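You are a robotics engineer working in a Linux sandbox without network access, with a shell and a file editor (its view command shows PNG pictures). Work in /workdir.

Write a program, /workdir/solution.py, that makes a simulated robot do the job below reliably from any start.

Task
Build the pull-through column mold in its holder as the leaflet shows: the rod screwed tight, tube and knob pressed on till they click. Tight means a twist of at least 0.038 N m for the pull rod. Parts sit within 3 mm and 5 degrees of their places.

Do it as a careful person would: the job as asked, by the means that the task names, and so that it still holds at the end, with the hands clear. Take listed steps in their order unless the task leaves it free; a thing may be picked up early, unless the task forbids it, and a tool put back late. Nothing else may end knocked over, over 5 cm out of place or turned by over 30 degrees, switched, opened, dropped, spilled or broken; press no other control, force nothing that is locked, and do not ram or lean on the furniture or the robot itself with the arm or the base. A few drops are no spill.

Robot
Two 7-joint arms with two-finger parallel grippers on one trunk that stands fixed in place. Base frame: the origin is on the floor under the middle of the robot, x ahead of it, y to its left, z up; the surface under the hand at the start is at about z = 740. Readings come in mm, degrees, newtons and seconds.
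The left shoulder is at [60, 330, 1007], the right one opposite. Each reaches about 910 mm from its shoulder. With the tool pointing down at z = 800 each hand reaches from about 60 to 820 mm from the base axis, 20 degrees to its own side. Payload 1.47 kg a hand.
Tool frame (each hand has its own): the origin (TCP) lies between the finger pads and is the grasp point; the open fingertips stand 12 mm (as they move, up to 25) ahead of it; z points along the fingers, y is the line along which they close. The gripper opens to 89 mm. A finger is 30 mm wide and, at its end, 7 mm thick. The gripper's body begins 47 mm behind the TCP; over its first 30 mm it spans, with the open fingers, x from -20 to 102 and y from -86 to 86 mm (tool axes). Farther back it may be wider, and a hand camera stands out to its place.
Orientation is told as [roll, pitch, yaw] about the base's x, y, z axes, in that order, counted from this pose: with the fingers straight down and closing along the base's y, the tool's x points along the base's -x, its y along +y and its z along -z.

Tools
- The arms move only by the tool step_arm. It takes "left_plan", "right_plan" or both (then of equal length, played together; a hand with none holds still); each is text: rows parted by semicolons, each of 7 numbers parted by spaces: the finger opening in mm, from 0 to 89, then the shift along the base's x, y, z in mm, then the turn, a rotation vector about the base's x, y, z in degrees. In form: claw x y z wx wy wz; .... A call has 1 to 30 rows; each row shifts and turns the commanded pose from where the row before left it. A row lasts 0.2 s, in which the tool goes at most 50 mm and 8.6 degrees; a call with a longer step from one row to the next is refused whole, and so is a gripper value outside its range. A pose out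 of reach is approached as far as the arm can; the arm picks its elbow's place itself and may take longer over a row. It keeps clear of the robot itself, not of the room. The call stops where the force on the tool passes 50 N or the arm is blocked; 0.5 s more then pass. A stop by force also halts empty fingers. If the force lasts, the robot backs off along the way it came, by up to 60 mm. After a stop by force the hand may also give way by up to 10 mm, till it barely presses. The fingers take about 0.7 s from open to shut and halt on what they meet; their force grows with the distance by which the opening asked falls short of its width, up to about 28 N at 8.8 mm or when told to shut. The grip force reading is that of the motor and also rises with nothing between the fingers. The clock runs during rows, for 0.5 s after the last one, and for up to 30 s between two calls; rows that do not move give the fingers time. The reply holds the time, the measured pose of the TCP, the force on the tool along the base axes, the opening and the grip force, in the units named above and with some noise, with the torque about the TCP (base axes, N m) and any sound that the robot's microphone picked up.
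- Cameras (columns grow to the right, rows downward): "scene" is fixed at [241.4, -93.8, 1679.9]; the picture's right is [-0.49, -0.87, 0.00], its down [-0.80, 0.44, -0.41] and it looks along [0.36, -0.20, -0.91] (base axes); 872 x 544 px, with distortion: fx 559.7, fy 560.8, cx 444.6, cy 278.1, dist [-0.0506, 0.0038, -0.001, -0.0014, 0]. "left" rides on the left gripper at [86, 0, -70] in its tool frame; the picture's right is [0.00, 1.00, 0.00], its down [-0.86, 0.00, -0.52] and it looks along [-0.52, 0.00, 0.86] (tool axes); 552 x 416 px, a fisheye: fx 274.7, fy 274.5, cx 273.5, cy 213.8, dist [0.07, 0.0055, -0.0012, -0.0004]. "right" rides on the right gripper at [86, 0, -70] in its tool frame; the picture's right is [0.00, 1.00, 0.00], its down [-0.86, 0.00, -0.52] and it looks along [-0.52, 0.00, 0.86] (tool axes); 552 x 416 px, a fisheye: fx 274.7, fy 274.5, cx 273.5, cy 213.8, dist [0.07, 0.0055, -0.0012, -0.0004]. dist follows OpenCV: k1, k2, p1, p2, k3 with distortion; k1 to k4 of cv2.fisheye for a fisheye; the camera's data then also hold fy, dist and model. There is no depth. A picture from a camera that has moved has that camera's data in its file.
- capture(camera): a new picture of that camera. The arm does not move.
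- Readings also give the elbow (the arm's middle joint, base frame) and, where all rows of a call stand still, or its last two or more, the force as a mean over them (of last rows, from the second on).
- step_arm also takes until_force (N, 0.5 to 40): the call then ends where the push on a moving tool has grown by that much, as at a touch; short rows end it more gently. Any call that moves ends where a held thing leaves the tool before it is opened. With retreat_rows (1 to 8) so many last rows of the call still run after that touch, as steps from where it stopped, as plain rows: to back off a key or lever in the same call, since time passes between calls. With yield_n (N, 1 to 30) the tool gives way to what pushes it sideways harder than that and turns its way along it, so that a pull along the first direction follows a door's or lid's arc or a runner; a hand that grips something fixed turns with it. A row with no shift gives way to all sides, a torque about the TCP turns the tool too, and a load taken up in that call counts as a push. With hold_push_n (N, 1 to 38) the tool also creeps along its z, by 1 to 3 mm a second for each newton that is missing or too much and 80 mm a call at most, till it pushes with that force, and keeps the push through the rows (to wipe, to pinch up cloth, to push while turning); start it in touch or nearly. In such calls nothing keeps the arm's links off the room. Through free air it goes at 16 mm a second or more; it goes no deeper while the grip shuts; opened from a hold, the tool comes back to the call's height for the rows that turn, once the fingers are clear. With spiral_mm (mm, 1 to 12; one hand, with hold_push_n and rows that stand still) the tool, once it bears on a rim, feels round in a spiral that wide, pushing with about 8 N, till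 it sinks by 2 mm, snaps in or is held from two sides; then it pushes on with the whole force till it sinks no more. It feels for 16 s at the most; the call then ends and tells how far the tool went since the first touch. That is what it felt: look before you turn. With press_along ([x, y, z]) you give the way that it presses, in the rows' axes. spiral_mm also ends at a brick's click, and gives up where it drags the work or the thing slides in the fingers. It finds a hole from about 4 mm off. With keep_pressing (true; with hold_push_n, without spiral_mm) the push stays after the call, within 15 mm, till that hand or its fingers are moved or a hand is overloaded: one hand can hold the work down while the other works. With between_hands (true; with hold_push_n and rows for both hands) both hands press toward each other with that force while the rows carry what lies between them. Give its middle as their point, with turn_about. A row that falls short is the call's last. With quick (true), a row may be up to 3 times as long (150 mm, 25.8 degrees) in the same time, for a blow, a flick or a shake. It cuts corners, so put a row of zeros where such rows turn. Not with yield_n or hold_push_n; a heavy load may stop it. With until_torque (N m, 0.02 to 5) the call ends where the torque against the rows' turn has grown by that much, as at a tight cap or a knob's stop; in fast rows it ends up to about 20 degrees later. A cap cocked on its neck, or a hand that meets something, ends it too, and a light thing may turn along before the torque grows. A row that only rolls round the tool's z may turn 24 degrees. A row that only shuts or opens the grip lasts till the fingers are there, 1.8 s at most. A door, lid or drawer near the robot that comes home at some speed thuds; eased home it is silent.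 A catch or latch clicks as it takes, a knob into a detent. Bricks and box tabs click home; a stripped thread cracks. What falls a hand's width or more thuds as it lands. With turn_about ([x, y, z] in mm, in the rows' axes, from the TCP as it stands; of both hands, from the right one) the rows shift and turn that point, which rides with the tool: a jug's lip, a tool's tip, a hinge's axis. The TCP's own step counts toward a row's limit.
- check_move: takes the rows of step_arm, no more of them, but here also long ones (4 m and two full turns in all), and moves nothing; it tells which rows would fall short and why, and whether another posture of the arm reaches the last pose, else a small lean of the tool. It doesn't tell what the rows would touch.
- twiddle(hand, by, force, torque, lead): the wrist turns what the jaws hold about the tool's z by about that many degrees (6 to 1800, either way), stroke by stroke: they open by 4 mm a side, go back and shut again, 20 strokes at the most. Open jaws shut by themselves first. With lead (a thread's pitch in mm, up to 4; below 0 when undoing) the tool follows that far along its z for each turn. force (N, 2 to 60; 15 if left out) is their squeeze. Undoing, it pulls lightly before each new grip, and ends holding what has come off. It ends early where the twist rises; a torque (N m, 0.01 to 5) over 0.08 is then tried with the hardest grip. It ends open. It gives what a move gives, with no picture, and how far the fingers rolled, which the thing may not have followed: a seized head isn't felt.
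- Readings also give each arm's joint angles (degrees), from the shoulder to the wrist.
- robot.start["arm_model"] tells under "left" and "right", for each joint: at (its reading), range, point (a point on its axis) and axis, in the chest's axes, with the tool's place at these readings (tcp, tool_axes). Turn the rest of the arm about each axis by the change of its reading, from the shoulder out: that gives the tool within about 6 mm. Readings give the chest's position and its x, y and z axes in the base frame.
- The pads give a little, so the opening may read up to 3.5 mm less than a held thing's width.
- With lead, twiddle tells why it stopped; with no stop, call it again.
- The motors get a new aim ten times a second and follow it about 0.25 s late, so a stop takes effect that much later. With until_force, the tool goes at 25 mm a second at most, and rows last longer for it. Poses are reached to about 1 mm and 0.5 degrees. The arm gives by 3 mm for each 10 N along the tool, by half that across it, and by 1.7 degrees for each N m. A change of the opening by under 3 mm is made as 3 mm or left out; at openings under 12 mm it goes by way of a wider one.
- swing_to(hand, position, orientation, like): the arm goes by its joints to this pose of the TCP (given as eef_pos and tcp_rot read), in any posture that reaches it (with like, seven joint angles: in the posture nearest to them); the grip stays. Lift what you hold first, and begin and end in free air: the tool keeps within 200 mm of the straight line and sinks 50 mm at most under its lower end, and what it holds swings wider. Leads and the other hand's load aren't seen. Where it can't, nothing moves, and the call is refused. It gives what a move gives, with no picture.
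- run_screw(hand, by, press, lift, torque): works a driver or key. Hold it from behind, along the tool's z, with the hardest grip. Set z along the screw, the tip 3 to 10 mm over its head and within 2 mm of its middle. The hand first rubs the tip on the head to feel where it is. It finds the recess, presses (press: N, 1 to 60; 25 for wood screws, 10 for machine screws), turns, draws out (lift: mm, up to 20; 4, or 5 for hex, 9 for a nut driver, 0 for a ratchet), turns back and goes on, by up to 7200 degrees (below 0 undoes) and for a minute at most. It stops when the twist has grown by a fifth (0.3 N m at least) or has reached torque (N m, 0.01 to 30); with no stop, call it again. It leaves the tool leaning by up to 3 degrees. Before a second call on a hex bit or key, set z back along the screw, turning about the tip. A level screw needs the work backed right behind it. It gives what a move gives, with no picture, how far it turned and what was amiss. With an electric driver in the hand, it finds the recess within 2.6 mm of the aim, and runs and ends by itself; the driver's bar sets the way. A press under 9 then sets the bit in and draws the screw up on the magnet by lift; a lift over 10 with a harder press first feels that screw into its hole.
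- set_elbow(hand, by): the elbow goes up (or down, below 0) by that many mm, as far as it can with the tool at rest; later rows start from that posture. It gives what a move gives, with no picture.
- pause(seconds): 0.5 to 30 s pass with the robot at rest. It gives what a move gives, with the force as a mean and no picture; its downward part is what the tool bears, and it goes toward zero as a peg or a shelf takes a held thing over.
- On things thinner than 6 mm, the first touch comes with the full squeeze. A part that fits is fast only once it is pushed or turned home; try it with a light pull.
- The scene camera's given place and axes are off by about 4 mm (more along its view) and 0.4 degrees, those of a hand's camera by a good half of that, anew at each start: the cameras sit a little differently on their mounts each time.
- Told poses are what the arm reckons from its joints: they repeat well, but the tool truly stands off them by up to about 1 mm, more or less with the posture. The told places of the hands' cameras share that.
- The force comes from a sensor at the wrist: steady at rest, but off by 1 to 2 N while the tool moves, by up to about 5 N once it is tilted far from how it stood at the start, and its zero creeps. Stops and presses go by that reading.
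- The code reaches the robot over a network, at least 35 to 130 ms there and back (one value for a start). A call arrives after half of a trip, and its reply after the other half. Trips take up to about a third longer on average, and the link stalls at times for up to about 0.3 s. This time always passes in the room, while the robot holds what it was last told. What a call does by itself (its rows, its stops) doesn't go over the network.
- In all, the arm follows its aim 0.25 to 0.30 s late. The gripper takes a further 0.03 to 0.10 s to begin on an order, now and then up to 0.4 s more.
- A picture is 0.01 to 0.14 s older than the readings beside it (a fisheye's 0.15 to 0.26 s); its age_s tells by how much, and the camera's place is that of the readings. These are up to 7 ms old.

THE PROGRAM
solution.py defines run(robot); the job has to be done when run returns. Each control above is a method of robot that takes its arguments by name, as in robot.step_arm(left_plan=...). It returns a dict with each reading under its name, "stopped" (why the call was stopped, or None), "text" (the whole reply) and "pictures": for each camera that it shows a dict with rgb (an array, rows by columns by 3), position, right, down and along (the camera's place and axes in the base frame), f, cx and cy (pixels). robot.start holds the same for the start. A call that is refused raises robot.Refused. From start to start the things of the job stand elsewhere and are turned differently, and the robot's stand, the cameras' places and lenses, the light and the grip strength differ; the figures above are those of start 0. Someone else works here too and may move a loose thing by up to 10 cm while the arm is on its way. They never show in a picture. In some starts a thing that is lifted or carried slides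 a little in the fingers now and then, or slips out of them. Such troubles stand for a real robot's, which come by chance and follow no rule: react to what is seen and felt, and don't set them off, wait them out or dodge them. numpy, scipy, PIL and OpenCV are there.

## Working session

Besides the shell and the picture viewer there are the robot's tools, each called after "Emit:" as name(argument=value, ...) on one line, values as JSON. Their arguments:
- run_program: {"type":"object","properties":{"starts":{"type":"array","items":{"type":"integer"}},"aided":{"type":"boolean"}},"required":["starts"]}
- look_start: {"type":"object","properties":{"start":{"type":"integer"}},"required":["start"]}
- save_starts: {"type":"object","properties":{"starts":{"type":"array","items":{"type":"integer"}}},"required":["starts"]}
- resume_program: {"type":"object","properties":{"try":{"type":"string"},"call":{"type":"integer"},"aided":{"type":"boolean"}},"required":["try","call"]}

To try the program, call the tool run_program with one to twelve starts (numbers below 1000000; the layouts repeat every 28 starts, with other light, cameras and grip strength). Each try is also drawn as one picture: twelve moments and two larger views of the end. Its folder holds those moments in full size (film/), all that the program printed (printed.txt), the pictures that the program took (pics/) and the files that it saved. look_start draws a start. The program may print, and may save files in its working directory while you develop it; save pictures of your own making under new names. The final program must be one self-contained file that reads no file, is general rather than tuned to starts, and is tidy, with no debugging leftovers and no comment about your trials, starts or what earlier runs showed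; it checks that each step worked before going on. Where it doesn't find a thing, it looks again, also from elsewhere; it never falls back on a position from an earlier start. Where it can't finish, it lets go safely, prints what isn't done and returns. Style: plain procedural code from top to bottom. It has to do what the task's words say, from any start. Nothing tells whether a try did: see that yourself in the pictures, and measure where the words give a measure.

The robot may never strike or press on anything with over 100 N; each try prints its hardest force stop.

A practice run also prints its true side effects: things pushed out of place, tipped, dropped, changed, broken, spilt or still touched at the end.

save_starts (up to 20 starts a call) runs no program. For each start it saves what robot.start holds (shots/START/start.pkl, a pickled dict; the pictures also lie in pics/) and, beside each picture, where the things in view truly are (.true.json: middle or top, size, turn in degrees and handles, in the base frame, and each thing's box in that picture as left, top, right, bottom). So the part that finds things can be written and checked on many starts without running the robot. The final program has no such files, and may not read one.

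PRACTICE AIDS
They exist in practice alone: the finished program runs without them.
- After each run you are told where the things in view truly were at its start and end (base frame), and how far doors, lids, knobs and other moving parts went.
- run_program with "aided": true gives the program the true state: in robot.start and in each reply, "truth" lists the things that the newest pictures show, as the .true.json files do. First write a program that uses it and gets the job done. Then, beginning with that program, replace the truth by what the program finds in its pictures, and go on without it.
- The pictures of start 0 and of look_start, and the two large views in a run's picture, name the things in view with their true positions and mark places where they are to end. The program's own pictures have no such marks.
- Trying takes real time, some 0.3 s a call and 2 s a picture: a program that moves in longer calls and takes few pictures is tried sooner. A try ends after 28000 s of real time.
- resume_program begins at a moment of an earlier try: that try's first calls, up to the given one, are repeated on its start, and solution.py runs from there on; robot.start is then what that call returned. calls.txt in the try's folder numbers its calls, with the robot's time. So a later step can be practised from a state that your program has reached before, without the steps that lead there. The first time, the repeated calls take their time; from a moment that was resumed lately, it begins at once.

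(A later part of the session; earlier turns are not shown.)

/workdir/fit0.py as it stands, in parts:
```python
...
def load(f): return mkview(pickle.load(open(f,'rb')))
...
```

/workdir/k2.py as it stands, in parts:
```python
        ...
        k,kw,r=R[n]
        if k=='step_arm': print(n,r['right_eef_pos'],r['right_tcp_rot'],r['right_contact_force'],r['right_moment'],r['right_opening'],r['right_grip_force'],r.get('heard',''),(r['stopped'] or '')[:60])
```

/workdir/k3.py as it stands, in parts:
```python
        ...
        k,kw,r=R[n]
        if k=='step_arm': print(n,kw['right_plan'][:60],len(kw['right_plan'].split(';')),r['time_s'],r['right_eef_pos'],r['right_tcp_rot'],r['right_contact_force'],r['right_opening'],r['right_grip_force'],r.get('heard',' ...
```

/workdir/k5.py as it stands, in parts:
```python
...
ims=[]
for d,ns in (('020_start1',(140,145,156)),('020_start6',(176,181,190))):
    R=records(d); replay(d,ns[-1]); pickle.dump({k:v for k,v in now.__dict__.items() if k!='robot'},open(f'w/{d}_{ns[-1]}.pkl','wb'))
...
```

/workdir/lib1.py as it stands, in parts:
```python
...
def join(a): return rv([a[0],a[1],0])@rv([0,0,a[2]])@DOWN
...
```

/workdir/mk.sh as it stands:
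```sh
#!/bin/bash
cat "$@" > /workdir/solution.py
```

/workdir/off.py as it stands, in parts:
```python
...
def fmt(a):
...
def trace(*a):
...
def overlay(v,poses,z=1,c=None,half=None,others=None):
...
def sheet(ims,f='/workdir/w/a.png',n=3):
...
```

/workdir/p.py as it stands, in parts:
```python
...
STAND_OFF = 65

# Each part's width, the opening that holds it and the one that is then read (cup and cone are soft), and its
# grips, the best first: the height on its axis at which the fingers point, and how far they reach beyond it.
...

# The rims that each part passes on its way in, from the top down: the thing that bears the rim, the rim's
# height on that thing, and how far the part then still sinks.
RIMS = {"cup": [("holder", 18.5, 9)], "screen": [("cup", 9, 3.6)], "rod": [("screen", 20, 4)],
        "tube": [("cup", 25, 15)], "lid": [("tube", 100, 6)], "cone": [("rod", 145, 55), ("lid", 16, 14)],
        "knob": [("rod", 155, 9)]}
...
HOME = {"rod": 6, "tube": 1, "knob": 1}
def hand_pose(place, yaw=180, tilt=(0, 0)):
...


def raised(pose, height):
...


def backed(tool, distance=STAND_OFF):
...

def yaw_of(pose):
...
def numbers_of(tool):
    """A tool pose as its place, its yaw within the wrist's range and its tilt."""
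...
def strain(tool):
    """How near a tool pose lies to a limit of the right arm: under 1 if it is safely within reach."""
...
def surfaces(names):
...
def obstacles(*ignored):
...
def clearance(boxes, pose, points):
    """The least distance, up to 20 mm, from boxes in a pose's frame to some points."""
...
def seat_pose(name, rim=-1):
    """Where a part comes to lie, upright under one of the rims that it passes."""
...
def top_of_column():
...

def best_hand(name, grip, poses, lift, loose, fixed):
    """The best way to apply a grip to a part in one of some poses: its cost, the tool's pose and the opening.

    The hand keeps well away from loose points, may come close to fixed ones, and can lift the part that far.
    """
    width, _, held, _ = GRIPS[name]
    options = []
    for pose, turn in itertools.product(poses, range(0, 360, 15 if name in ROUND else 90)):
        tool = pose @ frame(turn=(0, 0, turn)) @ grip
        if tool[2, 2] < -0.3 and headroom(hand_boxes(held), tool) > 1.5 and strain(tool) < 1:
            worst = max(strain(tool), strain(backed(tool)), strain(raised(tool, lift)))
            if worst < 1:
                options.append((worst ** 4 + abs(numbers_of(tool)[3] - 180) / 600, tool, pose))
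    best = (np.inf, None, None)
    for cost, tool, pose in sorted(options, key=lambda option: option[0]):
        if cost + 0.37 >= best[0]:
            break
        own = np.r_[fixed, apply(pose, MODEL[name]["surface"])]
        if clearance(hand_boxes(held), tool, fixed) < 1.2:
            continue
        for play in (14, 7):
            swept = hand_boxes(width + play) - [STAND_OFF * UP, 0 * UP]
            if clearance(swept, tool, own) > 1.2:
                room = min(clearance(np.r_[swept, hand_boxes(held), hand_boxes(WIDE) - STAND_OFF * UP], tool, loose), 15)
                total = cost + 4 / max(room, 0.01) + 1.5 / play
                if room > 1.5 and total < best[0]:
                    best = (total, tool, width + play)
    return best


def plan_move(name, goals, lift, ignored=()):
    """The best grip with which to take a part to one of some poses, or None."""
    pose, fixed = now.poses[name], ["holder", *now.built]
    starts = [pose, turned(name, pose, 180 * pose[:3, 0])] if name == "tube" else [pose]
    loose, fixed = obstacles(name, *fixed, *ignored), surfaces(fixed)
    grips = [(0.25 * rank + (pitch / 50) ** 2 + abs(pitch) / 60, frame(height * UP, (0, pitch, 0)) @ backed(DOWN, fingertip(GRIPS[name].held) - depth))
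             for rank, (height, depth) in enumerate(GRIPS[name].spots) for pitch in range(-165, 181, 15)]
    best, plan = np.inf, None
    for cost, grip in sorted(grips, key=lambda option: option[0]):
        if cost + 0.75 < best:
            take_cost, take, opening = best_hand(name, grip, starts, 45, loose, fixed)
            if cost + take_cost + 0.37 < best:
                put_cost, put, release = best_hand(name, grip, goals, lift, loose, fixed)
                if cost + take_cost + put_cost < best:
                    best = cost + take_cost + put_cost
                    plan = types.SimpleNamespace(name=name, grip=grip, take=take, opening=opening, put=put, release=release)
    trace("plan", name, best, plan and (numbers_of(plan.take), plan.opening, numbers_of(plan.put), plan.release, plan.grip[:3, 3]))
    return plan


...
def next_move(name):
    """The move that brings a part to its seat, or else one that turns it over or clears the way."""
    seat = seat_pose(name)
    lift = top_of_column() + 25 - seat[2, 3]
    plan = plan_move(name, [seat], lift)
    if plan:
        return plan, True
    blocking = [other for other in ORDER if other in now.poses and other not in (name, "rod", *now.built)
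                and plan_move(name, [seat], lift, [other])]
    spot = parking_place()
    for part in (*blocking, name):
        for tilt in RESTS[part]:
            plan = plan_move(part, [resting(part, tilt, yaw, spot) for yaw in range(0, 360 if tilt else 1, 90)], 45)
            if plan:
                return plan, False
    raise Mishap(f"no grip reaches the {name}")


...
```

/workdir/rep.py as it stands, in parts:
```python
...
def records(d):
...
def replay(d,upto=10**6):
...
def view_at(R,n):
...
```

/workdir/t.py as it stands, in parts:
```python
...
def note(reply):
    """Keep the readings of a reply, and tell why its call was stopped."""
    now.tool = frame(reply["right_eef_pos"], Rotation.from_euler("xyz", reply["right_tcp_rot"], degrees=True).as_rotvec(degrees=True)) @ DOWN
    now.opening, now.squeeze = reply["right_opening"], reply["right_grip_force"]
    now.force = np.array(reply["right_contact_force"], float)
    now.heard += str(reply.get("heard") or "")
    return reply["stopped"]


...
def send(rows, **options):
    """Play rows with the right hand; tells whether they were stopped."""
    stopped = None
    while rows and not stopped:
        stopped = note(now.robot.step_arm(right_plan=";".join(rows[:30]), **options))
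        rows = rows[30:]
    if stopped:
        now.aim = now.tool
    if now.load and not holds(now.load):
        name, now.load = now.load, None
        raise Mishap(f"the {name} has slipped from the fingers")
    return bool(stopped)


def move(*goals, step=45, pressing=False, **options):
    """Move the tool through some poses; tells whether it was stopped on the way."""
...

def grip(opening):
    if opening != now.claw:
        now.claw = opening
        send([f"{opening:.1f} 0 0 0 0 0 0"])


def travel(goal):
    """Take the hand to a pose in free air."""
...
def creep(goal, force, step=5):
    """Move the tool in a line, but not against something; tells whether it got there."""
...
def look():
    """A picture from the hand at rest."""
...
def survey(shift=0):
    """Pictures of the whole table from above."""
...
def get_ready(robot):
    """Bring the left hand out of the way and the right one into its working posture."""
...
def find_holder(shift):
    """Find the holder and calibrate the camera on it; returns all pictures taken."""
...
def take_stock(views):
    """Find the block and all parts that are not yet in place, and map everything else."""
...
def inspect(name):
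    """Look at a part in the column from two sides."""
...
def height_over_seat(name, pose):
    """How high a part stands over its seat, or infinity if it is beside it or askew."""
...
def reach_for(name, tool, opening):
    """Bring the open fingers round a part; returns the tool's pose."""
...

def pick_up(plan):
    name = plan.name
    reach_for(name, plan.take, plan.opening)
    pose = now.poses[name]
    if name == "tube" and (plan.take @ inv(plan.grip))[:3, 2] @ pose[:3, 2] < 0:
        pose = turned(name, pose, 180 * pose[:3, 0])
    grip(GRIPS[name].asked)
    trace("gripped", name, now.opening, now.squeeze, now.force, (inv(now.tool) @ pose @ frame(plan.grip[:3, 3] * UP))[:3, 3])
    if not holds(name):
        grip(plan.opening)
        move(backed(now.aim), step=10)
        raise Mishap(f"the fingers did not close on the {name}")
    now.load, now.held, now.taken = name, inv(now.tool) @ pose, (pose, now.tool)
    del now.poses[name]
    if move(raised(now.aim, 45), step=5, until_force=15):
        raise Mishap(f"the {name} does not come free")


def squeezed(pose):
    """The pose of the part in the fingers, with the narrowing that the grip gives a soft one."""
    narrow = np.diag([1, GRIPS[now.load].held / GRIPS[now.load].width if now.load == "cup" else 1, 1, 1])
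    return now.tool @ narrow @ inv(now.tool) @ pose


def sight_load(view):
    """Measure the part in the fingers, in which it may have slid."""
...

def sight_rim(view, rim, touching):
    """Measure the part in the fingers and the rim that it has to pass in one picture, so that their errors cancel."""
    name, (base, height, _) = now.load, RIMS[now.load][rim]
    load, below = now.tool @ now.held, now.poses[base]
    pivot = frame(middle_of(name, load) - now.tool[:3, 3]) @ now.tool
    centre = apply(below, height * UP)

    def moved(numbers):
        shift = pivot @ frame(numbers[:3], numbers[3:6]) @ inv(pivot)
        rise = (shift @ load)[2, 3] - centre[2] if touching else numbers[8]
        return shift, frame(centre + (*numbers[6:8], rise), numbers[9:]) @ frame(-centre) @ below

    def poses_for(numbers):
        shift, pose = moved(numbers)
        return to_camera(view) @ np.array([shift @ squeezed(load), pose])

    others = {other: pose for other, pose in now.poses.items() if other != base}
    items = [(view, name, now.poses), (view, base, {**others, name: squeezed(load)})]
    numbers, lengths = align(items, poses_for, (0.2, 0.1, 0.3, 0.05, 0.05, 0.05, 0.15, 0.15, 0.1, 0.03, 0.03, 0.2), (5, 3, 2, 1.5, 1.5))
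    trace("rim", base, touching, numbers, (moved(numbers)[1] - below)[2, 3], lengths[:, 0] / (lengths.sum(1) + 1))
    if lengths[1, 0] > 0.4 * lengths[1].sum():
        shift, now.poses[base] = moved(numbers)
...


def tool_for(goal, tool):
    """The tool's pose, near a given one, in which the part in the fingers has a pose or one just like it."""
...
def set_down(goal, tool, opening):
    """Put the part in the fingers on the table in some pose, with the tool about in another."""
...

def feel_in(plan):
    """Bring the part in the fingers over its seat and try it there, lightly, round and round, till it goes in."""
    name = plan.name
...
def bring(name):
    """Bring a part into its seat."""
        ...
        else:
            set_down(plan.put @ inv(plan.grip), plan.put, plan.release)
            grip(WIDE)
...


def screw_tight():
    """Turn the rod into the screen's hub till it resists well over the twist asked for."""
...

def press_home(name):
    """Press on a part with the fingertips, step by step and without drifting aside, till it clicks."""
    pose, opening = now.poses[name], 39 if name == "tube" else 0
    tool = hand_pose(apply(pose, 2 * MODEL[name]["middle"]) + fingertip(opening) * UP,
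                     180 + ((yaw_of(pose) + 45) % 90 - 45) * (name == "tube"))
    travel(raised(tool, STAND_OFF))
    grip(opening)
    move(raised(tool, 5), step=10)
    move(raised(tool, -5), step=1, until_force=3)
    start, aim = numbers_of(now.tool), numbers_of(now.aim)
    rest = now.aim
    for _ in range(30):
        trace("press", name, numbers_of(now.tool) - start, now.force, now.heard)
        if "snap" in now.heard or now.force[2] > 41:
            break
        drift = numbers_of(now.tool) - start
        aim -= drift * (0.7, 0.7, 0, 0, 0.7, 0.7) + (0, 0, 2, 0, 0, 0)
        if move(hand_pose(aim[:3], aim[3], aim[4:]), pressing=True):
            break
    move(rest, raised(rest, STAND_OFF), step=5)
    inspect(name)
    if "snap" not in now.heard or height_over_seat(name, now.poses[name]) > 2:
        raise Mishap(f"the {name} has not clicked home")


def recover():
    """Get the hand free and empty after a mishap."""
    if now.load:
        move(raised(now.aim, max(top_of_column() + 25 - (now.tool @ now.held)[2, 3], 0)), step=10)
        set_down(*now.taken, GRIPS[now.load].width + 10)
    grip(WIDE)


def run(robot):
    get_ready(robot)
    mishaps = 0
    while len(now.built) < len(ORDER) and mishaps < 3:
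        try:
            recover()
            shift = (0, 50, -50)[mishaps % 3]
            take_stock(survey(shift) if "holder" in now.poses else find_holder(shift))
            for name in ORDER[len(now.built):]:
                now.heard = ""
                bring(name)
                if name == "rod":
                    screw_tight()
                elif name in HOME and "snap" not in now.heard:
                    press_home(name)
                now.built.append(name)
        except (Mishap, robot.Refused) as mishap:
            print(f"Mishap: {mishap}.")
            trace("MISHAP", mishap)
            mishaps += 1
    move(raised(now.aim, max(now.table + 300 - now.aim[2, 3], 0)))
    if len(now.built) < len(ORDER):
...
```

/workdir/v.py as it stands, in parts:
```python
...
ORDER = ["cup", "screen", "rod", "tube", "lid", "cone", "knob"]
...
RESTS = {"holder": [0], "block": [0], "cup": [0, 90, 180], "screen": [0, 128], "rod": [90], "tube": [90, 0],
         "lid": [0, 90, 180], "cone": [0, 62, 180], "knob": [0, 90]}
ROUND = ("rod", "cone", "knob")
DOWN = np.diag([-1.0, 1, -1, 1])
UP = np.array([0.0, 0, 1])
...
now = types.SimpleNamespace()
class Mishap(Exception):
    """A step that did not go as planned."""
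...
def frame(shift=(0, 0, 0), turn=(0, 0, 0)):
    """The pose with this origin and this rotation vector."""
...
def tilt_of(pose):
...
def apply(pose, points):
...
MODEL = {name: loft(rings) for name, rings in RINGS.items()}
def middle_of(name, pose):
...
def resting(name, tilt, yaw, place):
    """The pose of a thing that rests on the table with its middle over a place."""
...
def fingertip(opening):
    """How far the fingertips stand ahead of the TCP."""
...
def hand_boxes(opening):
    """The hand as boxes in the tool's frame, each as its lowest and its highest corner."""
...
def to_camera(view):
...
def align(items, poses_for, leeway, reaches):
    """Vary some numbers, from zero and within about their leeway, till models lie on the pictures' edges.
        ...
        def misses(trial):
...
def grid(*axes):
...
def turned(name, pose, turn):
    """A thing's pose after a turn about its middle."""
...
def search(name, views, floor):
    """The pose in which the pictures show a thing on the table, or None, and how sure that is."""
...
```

View /workdir/w/a.png

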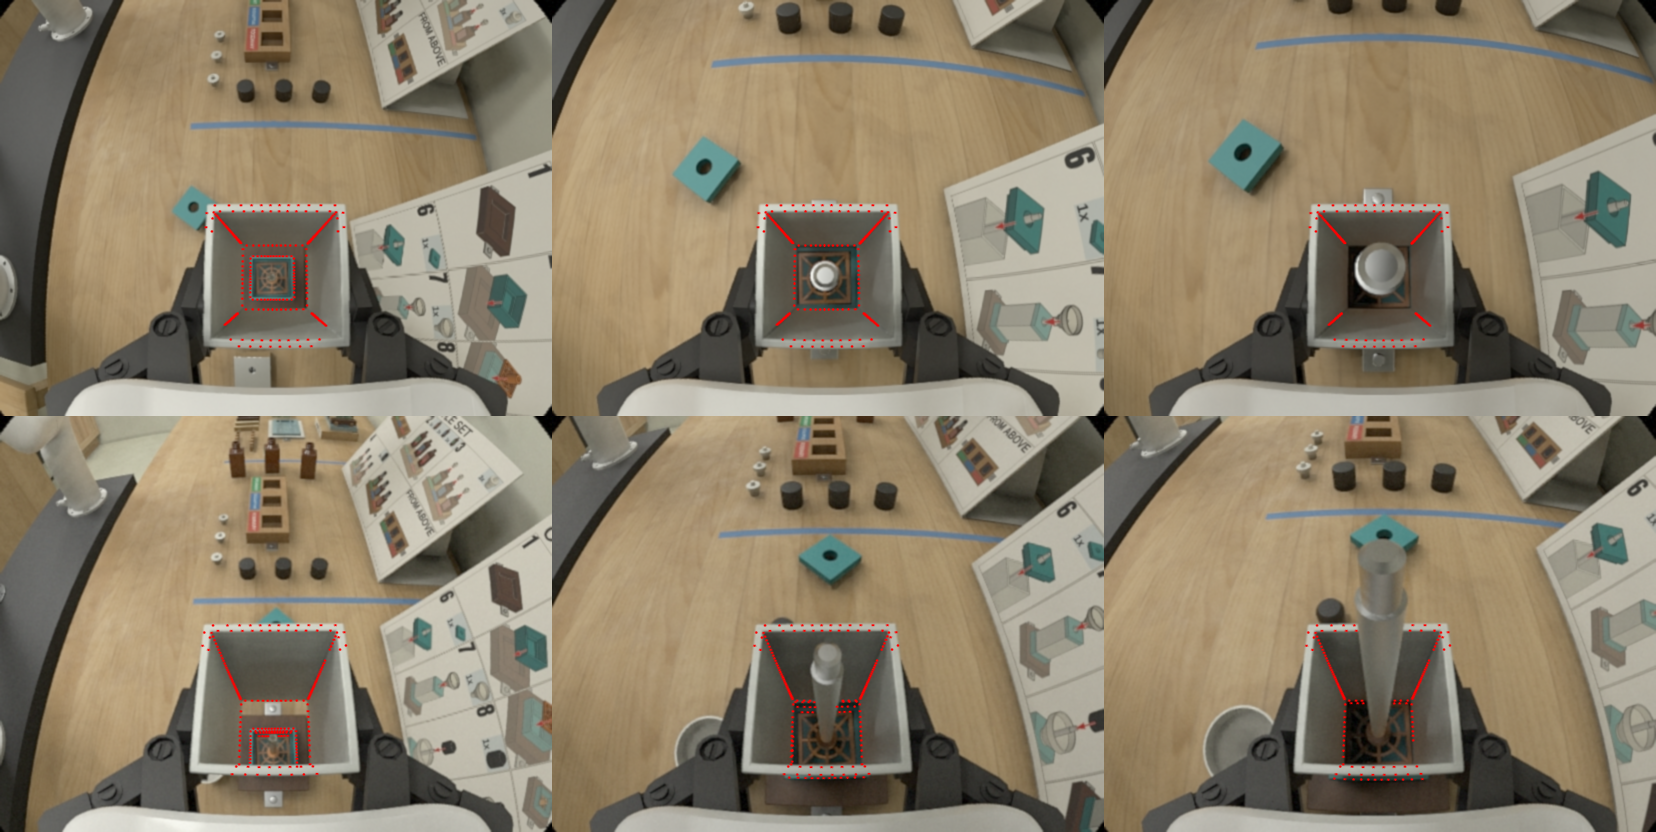

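```bash
cd /workdir && head -32 runs/020_start6/log.txt | cut -c1-170 | grep -v calibrate; grep "^6[0-9] " runs/020_start6/log.txt | cut -c1-170; cat > k6.py <<'E'
from rep import *
d='020_start6';R=records(d); replay(d,34)
ims=[overlay(view_at(R,n),now.poses) for n in range(1,67) if R[n][0]=='capture' and n in (28,31,34,53,56,65)]
print([n for n in range(1,70) if R[n][0]=='capture'])
for n in range(35,42): print(n,R[n][2]['right_eef_pos'],R[n][2]['right_tcp_rot'],R[n][2]['right_contact_force'],R[n][2]['right_moment'],R[n][2]['right_opening'])
sheet(ims)
E
python k6.py
```

```text
3 route 0 0 14 20.00
6 route 0 0 14 20.00
9 route 0 0 14 20.00
12 route 0 0 14 20.00
15 route 0 0 14 20.00
18 route 0 0 14 20.00
21 route 0 0 14 20.00
25 route 0 0 14 20.00
28 route 0 0 14 20.00
31 holder [587.10 -279.86 740.25] -0.02
31 stock screen 1.57 ([427.94 -331.43 749.75] 1.35 61.48)
31 near_seat cup [-0.54 -0.59 8.79] [0.79 1.58 -0.01] (0.24 0.27) -0.29 [-0.01]
31 stock cup 2.09 ([670.24 -442.65 752.07] 0.67 60.43)
31 stock lid 1.80 ([592.69 -89.56 746.80] 0.08 44.60)
31 stock knob 1.55 ([547.66 -182.56 751.02] 0.23 -7.54)
31 stock tube 1.43 ([403.56 -163.22 764.82] 90.02 -5.46)
31 stock block 1.40 ([564.92 -472.46 754.78] 0.46 87.35)
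31 stock cone 1.87 ([505.50 -294.81 762.37] 1.05 7.68)
31 stock rod 1.70 ([566.66 -440.58 821.17] 0.11 -0.00)
31 plan cup 0.81 ([670.25 -442.40 774.19 150.43 -0.67 0.01] 71.40 [587.22 -279.90 784.37 179.98 0.00 -0.00] 71.40 [0.00 0.00 34.62])
31 route 0 0 14 20.00
36 locate cup [0.66 -0.09 0.02] [0.29 0.09 -0.03] 0.83 2.06 [0.84]
40 bump [-0.01 0.28 -4.59] [-0.50 0.50 3.00]
41 MISHAP the fingers met something on their way to the cup
42 route 0 0 14 20.00
47 route 0 0 14 20.00
50 route 0 0 14 20.00
53 route 0 0 14 20.00
56 route 0 0 14 20.00
59 route 0 0 14 20.00
62 stock screen 1.46 ([428.13 -331.34 748.86] 1.35 62.65)
62 near_seat cup [0.39 1.96 -0.51] [0.55 -0.17 0.21] (0.23 0.23) -0.37 [-0.01]
62 stock cup 2.09 ([668.51 -518.09 751.20] 0.63 56.80)
62 stock lid 1.63 ([592.81 -89.76 746.43] 0.35 44.49)
62 stock knob 1.51 ([547.32 -182.33 749.67] 0.27 -3.66)
62 stock tube 1.61 ([403.32 -163.40 763.96] 90.28 -5.52)
62 stock block 1.40 ([564.83 -472.83 753.92] 0.42 87.40)
62 stock cone 1.76 ([505.40 -295.22 760.98] 1.15 -9.40)
62 stock rod 1.70 ([566.75 -440.89 820.74] 0.08 -0.00)
62 plan cup 0.83 ([668.39 -517.88 773.32 146.80 -0.54 -0.33] 71.40 [587.22 -279.90 784.37 179.98 0.00 -0.00] 71.40 [0.00 0.00 34.62])
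62 route 0 0 14 20.00
65 locate cup [0.43 0.28 0.25] [0.35 0.42 -0.10] 0.77 1.81 [0.84]
69 gripped cup 49.70 4.70 [0.30 -0.70 2.40] [0.44 -0.02 1.32]
end
[6, 9, 12, 15, 18, 21, 25, 28, 31, 36, 47, 50, 53, 56, 59, 62, 65]
35 [669.5, -442.5, 837.7] [0.9, 0.1, 150.2] [0.3, 0.1, -0.3] [-0.01, 0.04, 0.0] 88.9Traceback (most recent call last):
  File "/workdir/k6.py", line 5, in <module>
    for n in range(35,42): print(n,R[n][2]['right_eef_pos'],R[n][2]['right_tcp_rot'],R[n][2]['right_contact_force'],R[n][2]['right_moment'],R[n][2]['right_opening'])
                                   ~~~~~~~^^^^^^^^^^^^^^^^^
KeyError: 'right_eef_pos'
```

```bash
cd /workdir && cat > k7.py <<'E'
from off import *
def likeliest(misses, square):
    span = np.arange(-15, 16) / 5
    seats = grid(span, span, span[9:22:2] if square else [0])
    chance = np.exp(-((seats / (1, 1, 0.5)) ** 2).sum(1) / 2)
    if len(misses):
        off = np.abs(seats[:, None] - misses[:, :3])
        away = off[..., :2].max(2) + off[..., 2] / 2 if square else norm(off[..., :2], axis=2)
        chance *= (1 - 0.7 * np.exp(-(away / 0.6) ** 2)).prod(1)
        rests = [misses[:, 3] - np.minimum(away, chamfer) for chamfer in (0, 1.5, 3)]
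        chance *= sum((1 / (1 + ((rest - rest.mean(1, keepdims=True)) / 0.4) ** 2)).prod(1) for rest in rests)
    return seats[chance.argmax()] if MODE=='max' else chance**3@seats/(chance**3).sum()
rng=np.random.default_rng(0)
def sim(method,clear,cham,bias,square):
    N=[]
    for t in range(150):
        c=rng.normal(0,1,3)*(bias,bias,.25);M=[]
        for k in range(40):
            if method=='spiral': a=.2*np.sqrt(k)*np.array([np.cos(2.4*k),np.sin(2.4*k),0])
            else: a=likeliest(np.array(M[-12:]),square)
            p=a+rng.normal(0,1,3)*(.35,.4,.22);o=abs(p-c);d=o[:2].max()+o[2]/2 if square else norm(o[:2])
            if d<clear: break
            M.append([*(p+rng.normal(0,.15,3)),min(d,cham)+rng.normal(0,.22)])
        N.append(k)
    return '%4.1f %2d %2d'%(np.mean(N),np.percentile(N,90),sum(np.array(N)==39))
for clear,cham,bias,sq in ((.7,4,.5,1),(.7,4,1.2,1),(.7,1.5,.8,1),(.7,0,.8,0),(.5,1.5,.6,1),(.8,1,1.2,0)):
    o=[sim('spiral',clear,cham,bias,sq)]
    for MODE in ('max','mean'): o.append(sim('b',clear,cham,bias,sq))
    print(clear,cham,bias,sq,' | '.join(o))
MODE='max'
for k,(n,P) in pickle.load(open('w/pecks.pkl','rb')).items():
    M=P[:,[0,1,3,2]];print(k,n,[fmt(likeliest(M[:j],n!='rod')) for j in (1,2,3,4,6,9,12) if j<len(M)])
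E
time python k7.py
```

```text
0.7 4 0.5 1  2.6  8  0 |  1.7  4  0 |  1.8  5  0
0.7 4 1.2 1 17.9 39 40 |  6.0 12  0 |  6.7 12  1
0.7 1.5 0.8 1  9.0 28  9 |  5.5 13  0 |  6.1 18  5
0.7 0 0.8 0  7.9 24  8 |  5.7 16  3 |  9.1 39 19
0.5 1.5 0.6 1 10.5 29  9 |  5.1 10  1 |  4.8 11  0
0.8 1 1.2 0 15.0 39 26 | 10.1 36 15 | 19.6 39 61
('020_start3', 43) cup ['[0.00 -0.40 0.00]', '[0.00 -0.60 0.00]', '[-0.60 -0.60 0.00]', '[-0.60 -0.40 0.00]', '[-1.00 0.00 0.00]', '[-0.80 -0.60 0.00]', '[-0.80 -0.60 0.00]']
('020_start3', 276) cup ['[0.00 -0.20 0.00]', '[0.60 0.00 0.00]', '[-1.00 0.00 0.00]', '[-0.80 0.00 -0.40]', '[-0.80 0.00 -0.40]', '[-0.80 0.00 0.00]', '[-0.80 -0.20 0.00]']
('020_start4', 44) cup ['[0.60 0.00 0.00]', '[-0.80 0.00 0.00]', '[0.20 -0.80 0.40]', '[0.40 -1.00 0.00]', '[-1.00 -0.20 0.00]']
('020_start5', 150) tube ['[-0.40 0.00 0.00]', '[-0.40 0.00 0.00]', '[-0.40 -0.20 0.00]', '[-0.40 -0.40 0.00]', '[-0.40 -0.60 0.00]']
('020_start6', 128) rod ['[-0.20 0.00 0.00]', '[-0.40 0.40 0.00]']
('020_start2', 147) tube ['[0.00 0.20 0.00]', '[-0.20 -0.60 0.00]']
('020_start1', 146) tube ['[0.00 -0.40 0.00]', '[0.00 -0.80 0.00]']
real	0m30.596s
user	0m27.253s
sys	0m3.202s
```

```bash
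cd /workdir && python - <<'E'
import re
t=open('t.py').read(); p=open('p.py').read(); v=open('v.py').read()
def sub(s,a,b):
    assert s.count(a)==1,(s.count(a),a); return s.replace(a,b)
def fn(s,name,new):
    m=re.search(r'^def %s\(.*?(?=^\n\n\S|\Z)'%name,s,re.S|re.M); return s[:m.start()]+new.lstrip('\n')+s[m.end():]

# ---- planner
a=p.index("# Each part's width"); b=p.index("# The rims that")
p=p[:a]+'''# The ways to grip each part: its width there, the opening that holds it and the one that is then read (cup and
# cone are soft), and some spots, the best first: a height on its axis, and how far the fingers reach beyond that.
Grip = collections.namedtuple("Grip", "width asked held spots")
GRIPS = {
    "cup": [Grip(57.4, 48, 50, [(19, 7), (19, 4), (19, 1), (9, 5)])],
    "screen": [Grip(15, 0, 14.6, [(15, 5), (15, 2)]), Grip(42.2, 0, 42.2, [(2, 4)])],
    "rod": [Grip(8, 0, 8, [(135, 18), (125, 8), (125, 2)])],
    "tube": [Grip(50, 0, 50, [(72, 15), (72, 8), (88, 8), (55, 12)])],
    "lid": [Grip(50, 0, 50.3, [(11, 4), (11, 2), (11, 0)])],
    "cone": [Grip(51.4, 47, 50, [(39, 8), (39, 4), (30, 5), (30, 0)])],
    "knob": [Grip(23.7, 0, 23.7, [(12, 6), (12, 2)])],
}
# The tilts at which a part is let go on the table, so that it comes to rest no worse than it lay.
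PARKED = {"cup": [0, 90], "screen": [0, 45], "rod": [], "tube": [90], "lid": [0, 90], "cone": [0, 62, 90], "knob": [0, 90]}

'''+p[b:]
p=sub(p,'"cup": [("holder", 18.5, 9)], "screen": [("cup", 9, 3.6)]','"cup": [("holder", 20, 10)], "screen": [("cup", 9, 4)]')
p=sub(p,'def best_hand(name, grip, poses, lift, loose, fixed):','def best_hand(name, grip, hold, poses, lift, loose, fixed):')
p=sub(p,'''"""The best way to apply a grip to a part in one of some poses: its cost, the tool's pose and the opening.

    The hand keeps''','''"""The best way to apply a grip to a part in one of some poses: its cost, the tool's pose and the opening.

    The hold is the tool's pose in the part's frame, up to the part's symmetry.  The hand keeps''')
p=sub(p,'''The hand keeps well away from loose points, may come close to fixed ones, and can lift the part that far.''','''The hand keeps well away from
    loose points, may come close to fixed ones, and can lift the part that far.''')
p=sub(p,'width, _, held, _ = GRIPS[name]','width, _, held, _ = grip')
p=sub(p,'tool = pose @ frame(turn=(0, 0, turn)) @ grip','tool = pose @ frame(turn=(0, 0, turn)) @ hold')
p=fn(p,'plan_move','''
def holds_for(name):
    """All ways to hold a part, as cost, grip and the tool's pose in the part's frame; the last take it with a corner of the pads."""
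    holds = []
    for kind, grip in enumerate(GRIPS[name]):
        spots = [(height, depth, 0) for height, depth in grip.spots]
        spots += [(grip.spots[0][0], depth, side * (15.5 - depth)) for depth in (5, 2.5, 1.5) for side in (-1, 1)]
        for (rank, (height, depth, aside)), pitch in itertools.product(enumerate(spots), range(-165, 181, 15)):
            hold = frame(height * UP, (0, pitch, 0)) @ DOWN @ frame((aside, 0, depth - fingertip(grip.held)))
            holds.append((3 * kind + 0.25 * rank + abs(aside) / 5 + (pitch / 50) ** 2 + abs(pitch) / 60, grip, hold))
    return sorted(holds, key=lambda option: option[0])


def plan_move(name, goals, lift, ignored=()):
    """The best way to take a part to one of some poses, or None."""
    pose, fixed = now.poses[name], ["holder", *now.built]
    starts = [pose, turned(name, pose, 180 * pose[:3, 0])] if name == "tube" else [pose]
    loose, fixed = obstacles(name, *fixed, *ignored), surfaces(fixed)
    best, plan = np.inf, None
    for cost, grip, hold in holds_for(name):
        if cost + 0.75 < best:
            take_cost, take, opening = best_hand(name, grip, hold, starts, 45, loose, fixed)
            if cost + take_cost + 0.37 < best:
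                put_cost, put, release = best_hand(name, grip, hold, goals, lift, loose, fixed)
                if cost + take_cost + put_cost < best:
                    best = cost + take_cost + put_cost
                    plan = types.SimpleNamespace(name=name, grip=grip, hold=hold, take=take, opening=opening, put=put, release=release)
    trace("plan", name, best, plan and (numbers_of(plan.take), plan.opening, numbers_of(plan.put), plan.release, plan.hold[:3, 3]))
    return plan
''')
p=sub(p,'''        for tilt in RESTS[part]:
            plan = plan_move(part, [resting(part, tilt, yaw, spot) for yaw in range(0, 360 if tilt else 1, 90)], 45)''','''        for tilt in (*PARKED[part], tilt_of(now.poses[part])):
            plan = plan_move(part, [resting(part, tilt, yaw, spot) for yaw in range(0, 360 if tilt else 1, 45)], 45)''')

# ---- task
t=fn(t,'holds','''
def holding():
    return abs(now.opening - now.grip.held) < 3 and now.squeeze > 2.5
''')
t=sub(t,'if now.load and not holds(now.load):','if now.load and not holding():')
t=sub(t,'''now.heard += str(reply.get("heard") or "")''','''now.heard = reply.get("heard") or now.heard''')
t=t.replace('def grip(opening)','def set_claw(opening)').replace('    grip(','    set_claw(')
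t=fn(t,'pick_up','''
def pick_up(plan):
    name, now.grip = plan.name, plan.grip
    reach_for(name, plan.take, plan.opening)
    pose = now.poses[name]
    if name == "tube" and (plan.take @ inv(plan.hold))[:3, 2] @ pose[:3, 2] < 0:
        pose = turned(name, pose, 180 * pose[:3, 0])
    set_claw(plan.grip.asked)
    trace("gripped", name, now.opening, now.squeeze, now.force, (inv(now.tool) @ pose @ frame(plan.hold[:3, 3] * UP))[:3, 3])
    if not holding():
        set_claw(plan.opening)
        move(backed(now.aim), step=10)
        raise Mishap(f"the fingers did not close on the {name}")
    now.load, now.held, now.taken = name, inv(now.tool) @ pose, (pose, now.tool, plan.opening)
    del now.poses[name]
    if move(raised(now.aim, 45), step=5, until_force=15):
        raise Mishap(f"the {name} does not come free")
''')
t=sub(t,'GRIPS[now.load].held / GRIPS[now.load].width','now.grip.held / now.grip.width')
t=fn(t,'sight_rim','''
def sight_rim(view, rim):
    """Measure the part in the fingers and the rim that it has to pass in one picture, so that their errors cancel."""
    name, (base, height, _) = now.load, RIMS[now.load][rim]
    load, below = now.tool @ now.held, now.poses[base]
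    pivot = frame(middle_of(name, load) - now.tool[:3, 3]) @ now.tool
    centre = apply(below, height * UP)

    def moved(numbers):
        return (pivot @ frame(numbers[:3], numbers[3:6]) @ inv(pivot),
                frame(centre + (*numbers[6:8], 0), numbers[8:]) @ frame(-centre) @ below)

    def poses_for(numbers):
        shift, pose = moved(numbers)
        return to_camera(view) @ np.array([shift @ squeezed(load), pose])

    others = {other: pose for other, pose in now.poses.items() if other != base}
    items = [(view, name, now.poses), (view, base, {**others, name: squeezed(load)})]
    numbers, lengths = align(items, poses_for, (0.2, 0.1, 0.3, 0.05, 0.05, 0.05, 0.15, 0.15, 0.03, 0.03, 0.2), (5, 3, 2, 1.5, 1.5))
    trace("rim", base, numbers, lengths[:, 0] / (lengths.sum(1) + 1))
    if lengths[1, 0] > 0.4 * lengths[1].sum():
        shift, now.poses[base] = moved(numbers)
        now.held = inv(now.tool) @ shift @ load
''')
t=fn(t,'feel_in','''
def likeliest_seat(misses):
    """Where a seat most likely lies (x, y, yaw), after the part has stopped short of it at some places and heights.

    On a rim's chamfer it stops the higher, the farther off it is.
    """
    span, round_part = np.arange(-15, 16) / 5, now.load in ROUND
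    seats = grid(span, span, [0] if round_part else span[9:22:2])
    chance = np.exp(-((seats / (1, 1, 0.5)) ** 2).sum(1) / 2)
    if misses:
        off = np.abs(seats[:, None] - np.array(misses)[:, :3])
        away = norm(off[..., :2], axis=2) if round_part else off[..., :2].max(2) + off[..., 2] / 2
        chance *= (1 - 0.7 * np.exp(-(away / 0.6) ** 2)).prod(1)
        levels = [np.array(misses)[:, 3] - np.minimum(away, chamfer) for chamfer in (0, 1.5, 3)]
        chance *= sum((1 / (1 + ((level.T - level.mean(1)) / 0.4) ** 2)).prod(0) for level in levels)
    return seats[chance.argmax()]


def pass_rim(rim):
    """Try the part in the fingers on a rim, lightly and again and again, till it sinks past it."""
    name, misses = now.load, []
    seat, depth = seat_pose(name, rim), RIMS[name][rim][2]
    for _ in range(18):
        x, y, yaw = likeliest_seat(misses)
        tool = tool_for(seat @ frame((x, y, 0), (0, 0, yaw)), now.tool)
        if min(clearance(hand_boxes(now.opening), tool, obstacles()), 50 * (1.1 - strain(tool))) < 0.1:
            raise Mishap(f"the {name} has slid too far in the fingers")
        height = (now.tool @ now.held - seat)[2, 3]
        move(raised(now.aim, 2), raised(tool, height + 2))
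        if height > depth + 55:
            creep(raised(tool, depth + 15), 3)
            return
        if height > depth + 6:
            move(raised(tool, depth + 4), step=3, until_force=3)
        move(raised(tool, -6), step=1, until_force=3)
        off = inv(seat) @ now.tool @ now.held
        misses.append((*off[:2, 3], (yaw_of(off) + 45) % 90 - 45, off[2, 3]))
        trace("feel", name, (x, y, yaw), misses[-1], now.force)
        if off[2, 3] < 0.4 * depth:
            return


def feel_in(tool):
    """Bring the part in the fingers into its seat, with the tool about in some pose."""
    name = now.load
    depths = np.array([depth for _, _, depth in RIMS[name]])
    travel(raised(tool_for(seat_pose(name), tool), top_of_column() + 25 - seat_pose(name)[2, 3]))
    for _ in range(6):
        view = look()
        sight_load(view)
        height = (now.tool @ now.held - seat_pose(name))[2, 3]
        if height < 0.4 * depths[-1]:
            trace("seated", name, height, now.force)
            return
        rim = np.count_nonzero(depths[:-1] > height + 8)
        sight_rim(view, rim)
        pass_rim(rim)
    raise Mishap(f"the {name} does not go into its seat")
''')
t=sub(t,'feel_in(plan)','feel_in(plan.put)')
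t=sub(t,'inv(plan.grip), plan.put','inv(plan.hold), plan.put')
t=fn(t,'press_home','''
def press_home(name):
    """Press on a part with the fingertips, step by step and without drifting aside, till it clicks.

    On the tube they lie across two corners, since they would slip off a wall.
    """
    pose = now.poses[name]
    opening, yaw = (44, 135 + yaw_of(pose) % 90) if name == "tube" else (0, 180)
    tool = hand_pose(apply(pose, 2 * MODEL[name]["middle"]) + fingertip(opening) * UP, yaw)
    travel(raised(tool, STAND_OFF))
    set_claw(opening)
    move(raised(tool, 5), step=10)
    move(raised(tool, -5), step=1, until_force=3)
    start, aim, rest = numbers_of(now.tool), numbers_of(now.aim), now.aim
    for _ in range(30):
        drift = numbers_of(now.tool) - start
        trace("press", name, drift, now.force, now.opening, now.heard)
        home = "snap" in now.heard or now.force[2] > 41
        aim -= drift * (0.7, 0.7, 0, 0, 0.7, 0.7) + (0, 0, 2, 0, 0, 0)
        if home or norm(drift[:3]) > 6 or move(hand_pose(aim[:3], aim[3], aim[4:]), pressing=True):
            break
    move(rest, raised(rest, STAND_OFF), step=5)
    inspect(name)
    if not home or height_over_seat(name, now.poses[name]) > 2:
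        raise Mishap(f"the {name} has not clicked home")


def install(name):
    now.heard = ""
    bring(name)
    if name == "rod":
        screw_tight()
    elif name in HOME and "snap" not in now.heard:
        press_home(name)
    now.poses[name] = raised(now.poses[name], -height_over_seat(name, now.poses[name]) - HOME.get(name, 0))
    now.built.append(name)
''')
t=sub(t,'set_down(*now.taken, GRIPS[now.load].width + 10)','set_down(*now.taken)')
t=fn(t,'run','''
def run(robot):
    get_ready(robot)
    for attempt in range(9):
        try:
            recover()
            if len(now.built) == len(ORDER) or attempt == 8:
                move(raised(now.aim, max(now.table + 300 - now.aim[2, 3], 0)))
                break
            shift = (0, 50, -50)[attempt % 3]
            take_stock(survey(shift) if "holder" in now.poses else find_holder(shift))
            for name in ORDER[len(now.built):]:
                install(name)
        except (Mishap, robot.Refused) as mishap:
            print(f"Mishap: {mishap}.")
            trace("MISHAP", mishap)
    if len(now.built) < len(ORDER):
        print("Not in place:", ", ".join(ORDER[len(now.built):]))
    else:
        print("The column mold is built.")
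''')
open('t.py','w').write(t);open('p.py','w').write(p)
E
grep -n "grip(\|GRIPS" t.py p.py; cat h6.py; cat h3.py | head -30
```

```text
p.py:12:GRIPS = {
p.py:147:    for kind, grip in enumerate(GRIPS[name]):
from off import *
W=pickle.load(open('w/worlds.pkl','rb'))
for s,w in W.items():
    if len(sys.argv)>1 and s not in sys.argv[1:]: continue
    now.poses=dict(w['poses']);now.clutter=w['clutter'];now.open_floor=w['open_floor'];now.table=w['table'];now.built=[];now.load=None
    out=[];t0=time.time()
    for name in ORDER:
        for k in range(3):
            try: plan,seat=next_move(name)
            except Mishap as e: out.append('FAIL '+name);plan=None;break
            a,b=numbers_of(plan.take),numbers_of(plan.put)
            out.append('%s%s y%d t%d o%d>y%d t%d'%(plan.name,'' if seat else '(PARK)',a[3],norm(a[4:]),plan.opening-GRIPS[plan.name].width,b[3],norm(b[4:])))
            now.poses[plan.name]=plan.put@inv(plan.grip)
            if seat: break
        now.poses[name]=raised(seat_pose(name),-HOME.get(name,0));now.built.append(name)
    print(s,'%.0fs'%(time.time()-t0),' | '.join(out))
from off import *
ims=[];W={};SHOW.add('calibrate')
for d in sorted(glob.glob('runs/017*')):
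    V=[loadview(f'{d}/s{k}.pkl') for k in range(6)];setup(V);T=truth(V);t0=time.time()
    now.poses['holder'],s=search('holder',V,table_cells(V)[1])
    SHOW.clear();calibrate(V);SHOW.add('calibrate');q=calibrate(V)
    for v in V: develop(v)
    take_stock(V)
    print(d[8:],round(time.time()-t0),'%.2f %.2f'%(s,q),*['%s %s'%(n,'%.0f'%norm(middle_of(n,now.poses[n])-T[TN[n]]['centre']) if n in now.poses else 'NONE') for n in TN],len(now.clutter))
    ims.append(topmap())
    W[d[14:]]=dict(poses=now.poses,clutter=now.clutter,open_floor=now.open_floor,table=now.table)
sheet(ims,n=4);pickle.dump(W,open('w/worlds.pkl','wb'))
```

```bash
cd /workdir && sed -i 's/GRIPS\[plan.name\].width/plan.grip.width/; s/inv(plan.grip)/inv(plan.hold)/' h6.py && cat > dev.py <<'E'


import pickle, time, traceback
np.set_printoptions(precision=2, suppress=True, linewidth=250)
def fmt(a):
    if isinstance(a, (float, np.floating)): return '%.2f' % a
    if isinstance(a, np.ndarray): return '[' + ' '.join('%.2f' % x for x in a.ravel()) + ']'
    if isinstance(a, (list, tuple)): return '(' + ' '.join(map(fmt, a)) + ')'
    return str(a)
def trace(*a):
    line = '%d ' % getattr(getattr(now, 'robot', None), 'n', 0) + ' '.join(map(fmt, a))
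    with open('log.txt', 'a') as f: f.write(line + '\n')
class Rec:
    def __init__(s, robot, n=0):
        s.r = robot; s.start = robot.start; s.Refused = robot.Refused; s.n = n
        s.f = open('rec.pkl', 'wb'); pickle.dump(('start', {'n': n}, dict(robot.start)), s.f)
    def __getattr__(s, k):
        def call(**kw):
            r = getattr(s.r, k)(**kw); s.n += 1
            pickle.dump((k, kw, dict(r)), s.f); s.f.flush()
            if r.get('stopped') and 'changed by' not in r['stopped']: trace('STOP', r['stopped'][:150])
            if r.get('heard'): trace('HEARD', r['heard'])
            return r
        return call
def state():
    return {k: tuple(v) if k == 'grip' else v for k, v in now.__dict__.items() if k != 'robot'}
def snapped(fn):
    def call(*a, **kw):
        with open('snaps.pkl', 'ab') as f: pickle.dump((now.robot.n, fn.__name__, [x for x in a if isinstance(x, str)], state()), f)
        return fn(*a, **kw)
    return call
for _k in ('bring', 'screw_tight', 'press_home', 'take_stock', 'feel_in', 'inspect', 'locate', 'recover', 'next_move'):
    globals()[_k] = snapped(globals()[_k])
_run = run
def run(robot):
    try: _run(Rec(robot))
    except Exception: print(traceback.format_exc()[-900:]); trace('CRASH')
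E
./mk.sh v.py p.py t.py dev.py; python -c "import solution"; python h6.py 1 17 20 23 25
```

```text
1 1s cup y215 t0 o14>y179 t0 | screen y187 t0 o14>y179 t0 | rod y180 t0 o14>y179 t0 | tube y276 t45 o14>y269 t44 | lid y145 t0 o14>y179 t0 | cone y110 t35 o14>y134 t29 | knob y183 t0 o14>y179 t0
17 1s cup y177 t0 o14>y179 t0 | screen y141 t0 o14>y179 t0 | rod y180 t15 o14>y179 t14 | tube y242 t45 o14>y89 t45 | lid y204 t14 o14>y179 t14 | cone y172 t1 o14>y179 t0 | knob y173 t0 o14>y179 t0
20 9s cup y144 t0 o14>y179 t0 | screen y181 t0 o14>y179 t0 | rod y179 t0 o14>y179 t0 | tube y107 t44 o14>y269 t45 | lid y182 t0 o14>y179 t0 | cone(PARK) y208 t27 o14>y131 t31 | cone y145 t33 o14>y134 t29 | knob y173 t0 o14>y179 t0
23 6s cup y171 t0 o14>y179 t0 | screen y165 t0 o14>y179 t0 | rod y179 t0 o14>y179 t0 | tube(PARK) y215 t14 o14>y135 t14 | tube y135 t59 o14>y89 t29 | lid y154 t0 o14>y179 t0 | cone y183 t0 o14>y179 t0 | knob y173 t0 o14>y179 t0
25 1s cup y213 t0 o14>y179 t0 | screen y212 t0 o14>y179 t0 | rod y179 t15 o14>y179 t14 | tube y181 t60 o14>y89 t29 | lid y195 t0 o14>y179 t0 | cone y172 t0 o14>y179 t0 | knob y142 t30 o14>y149 t29
```

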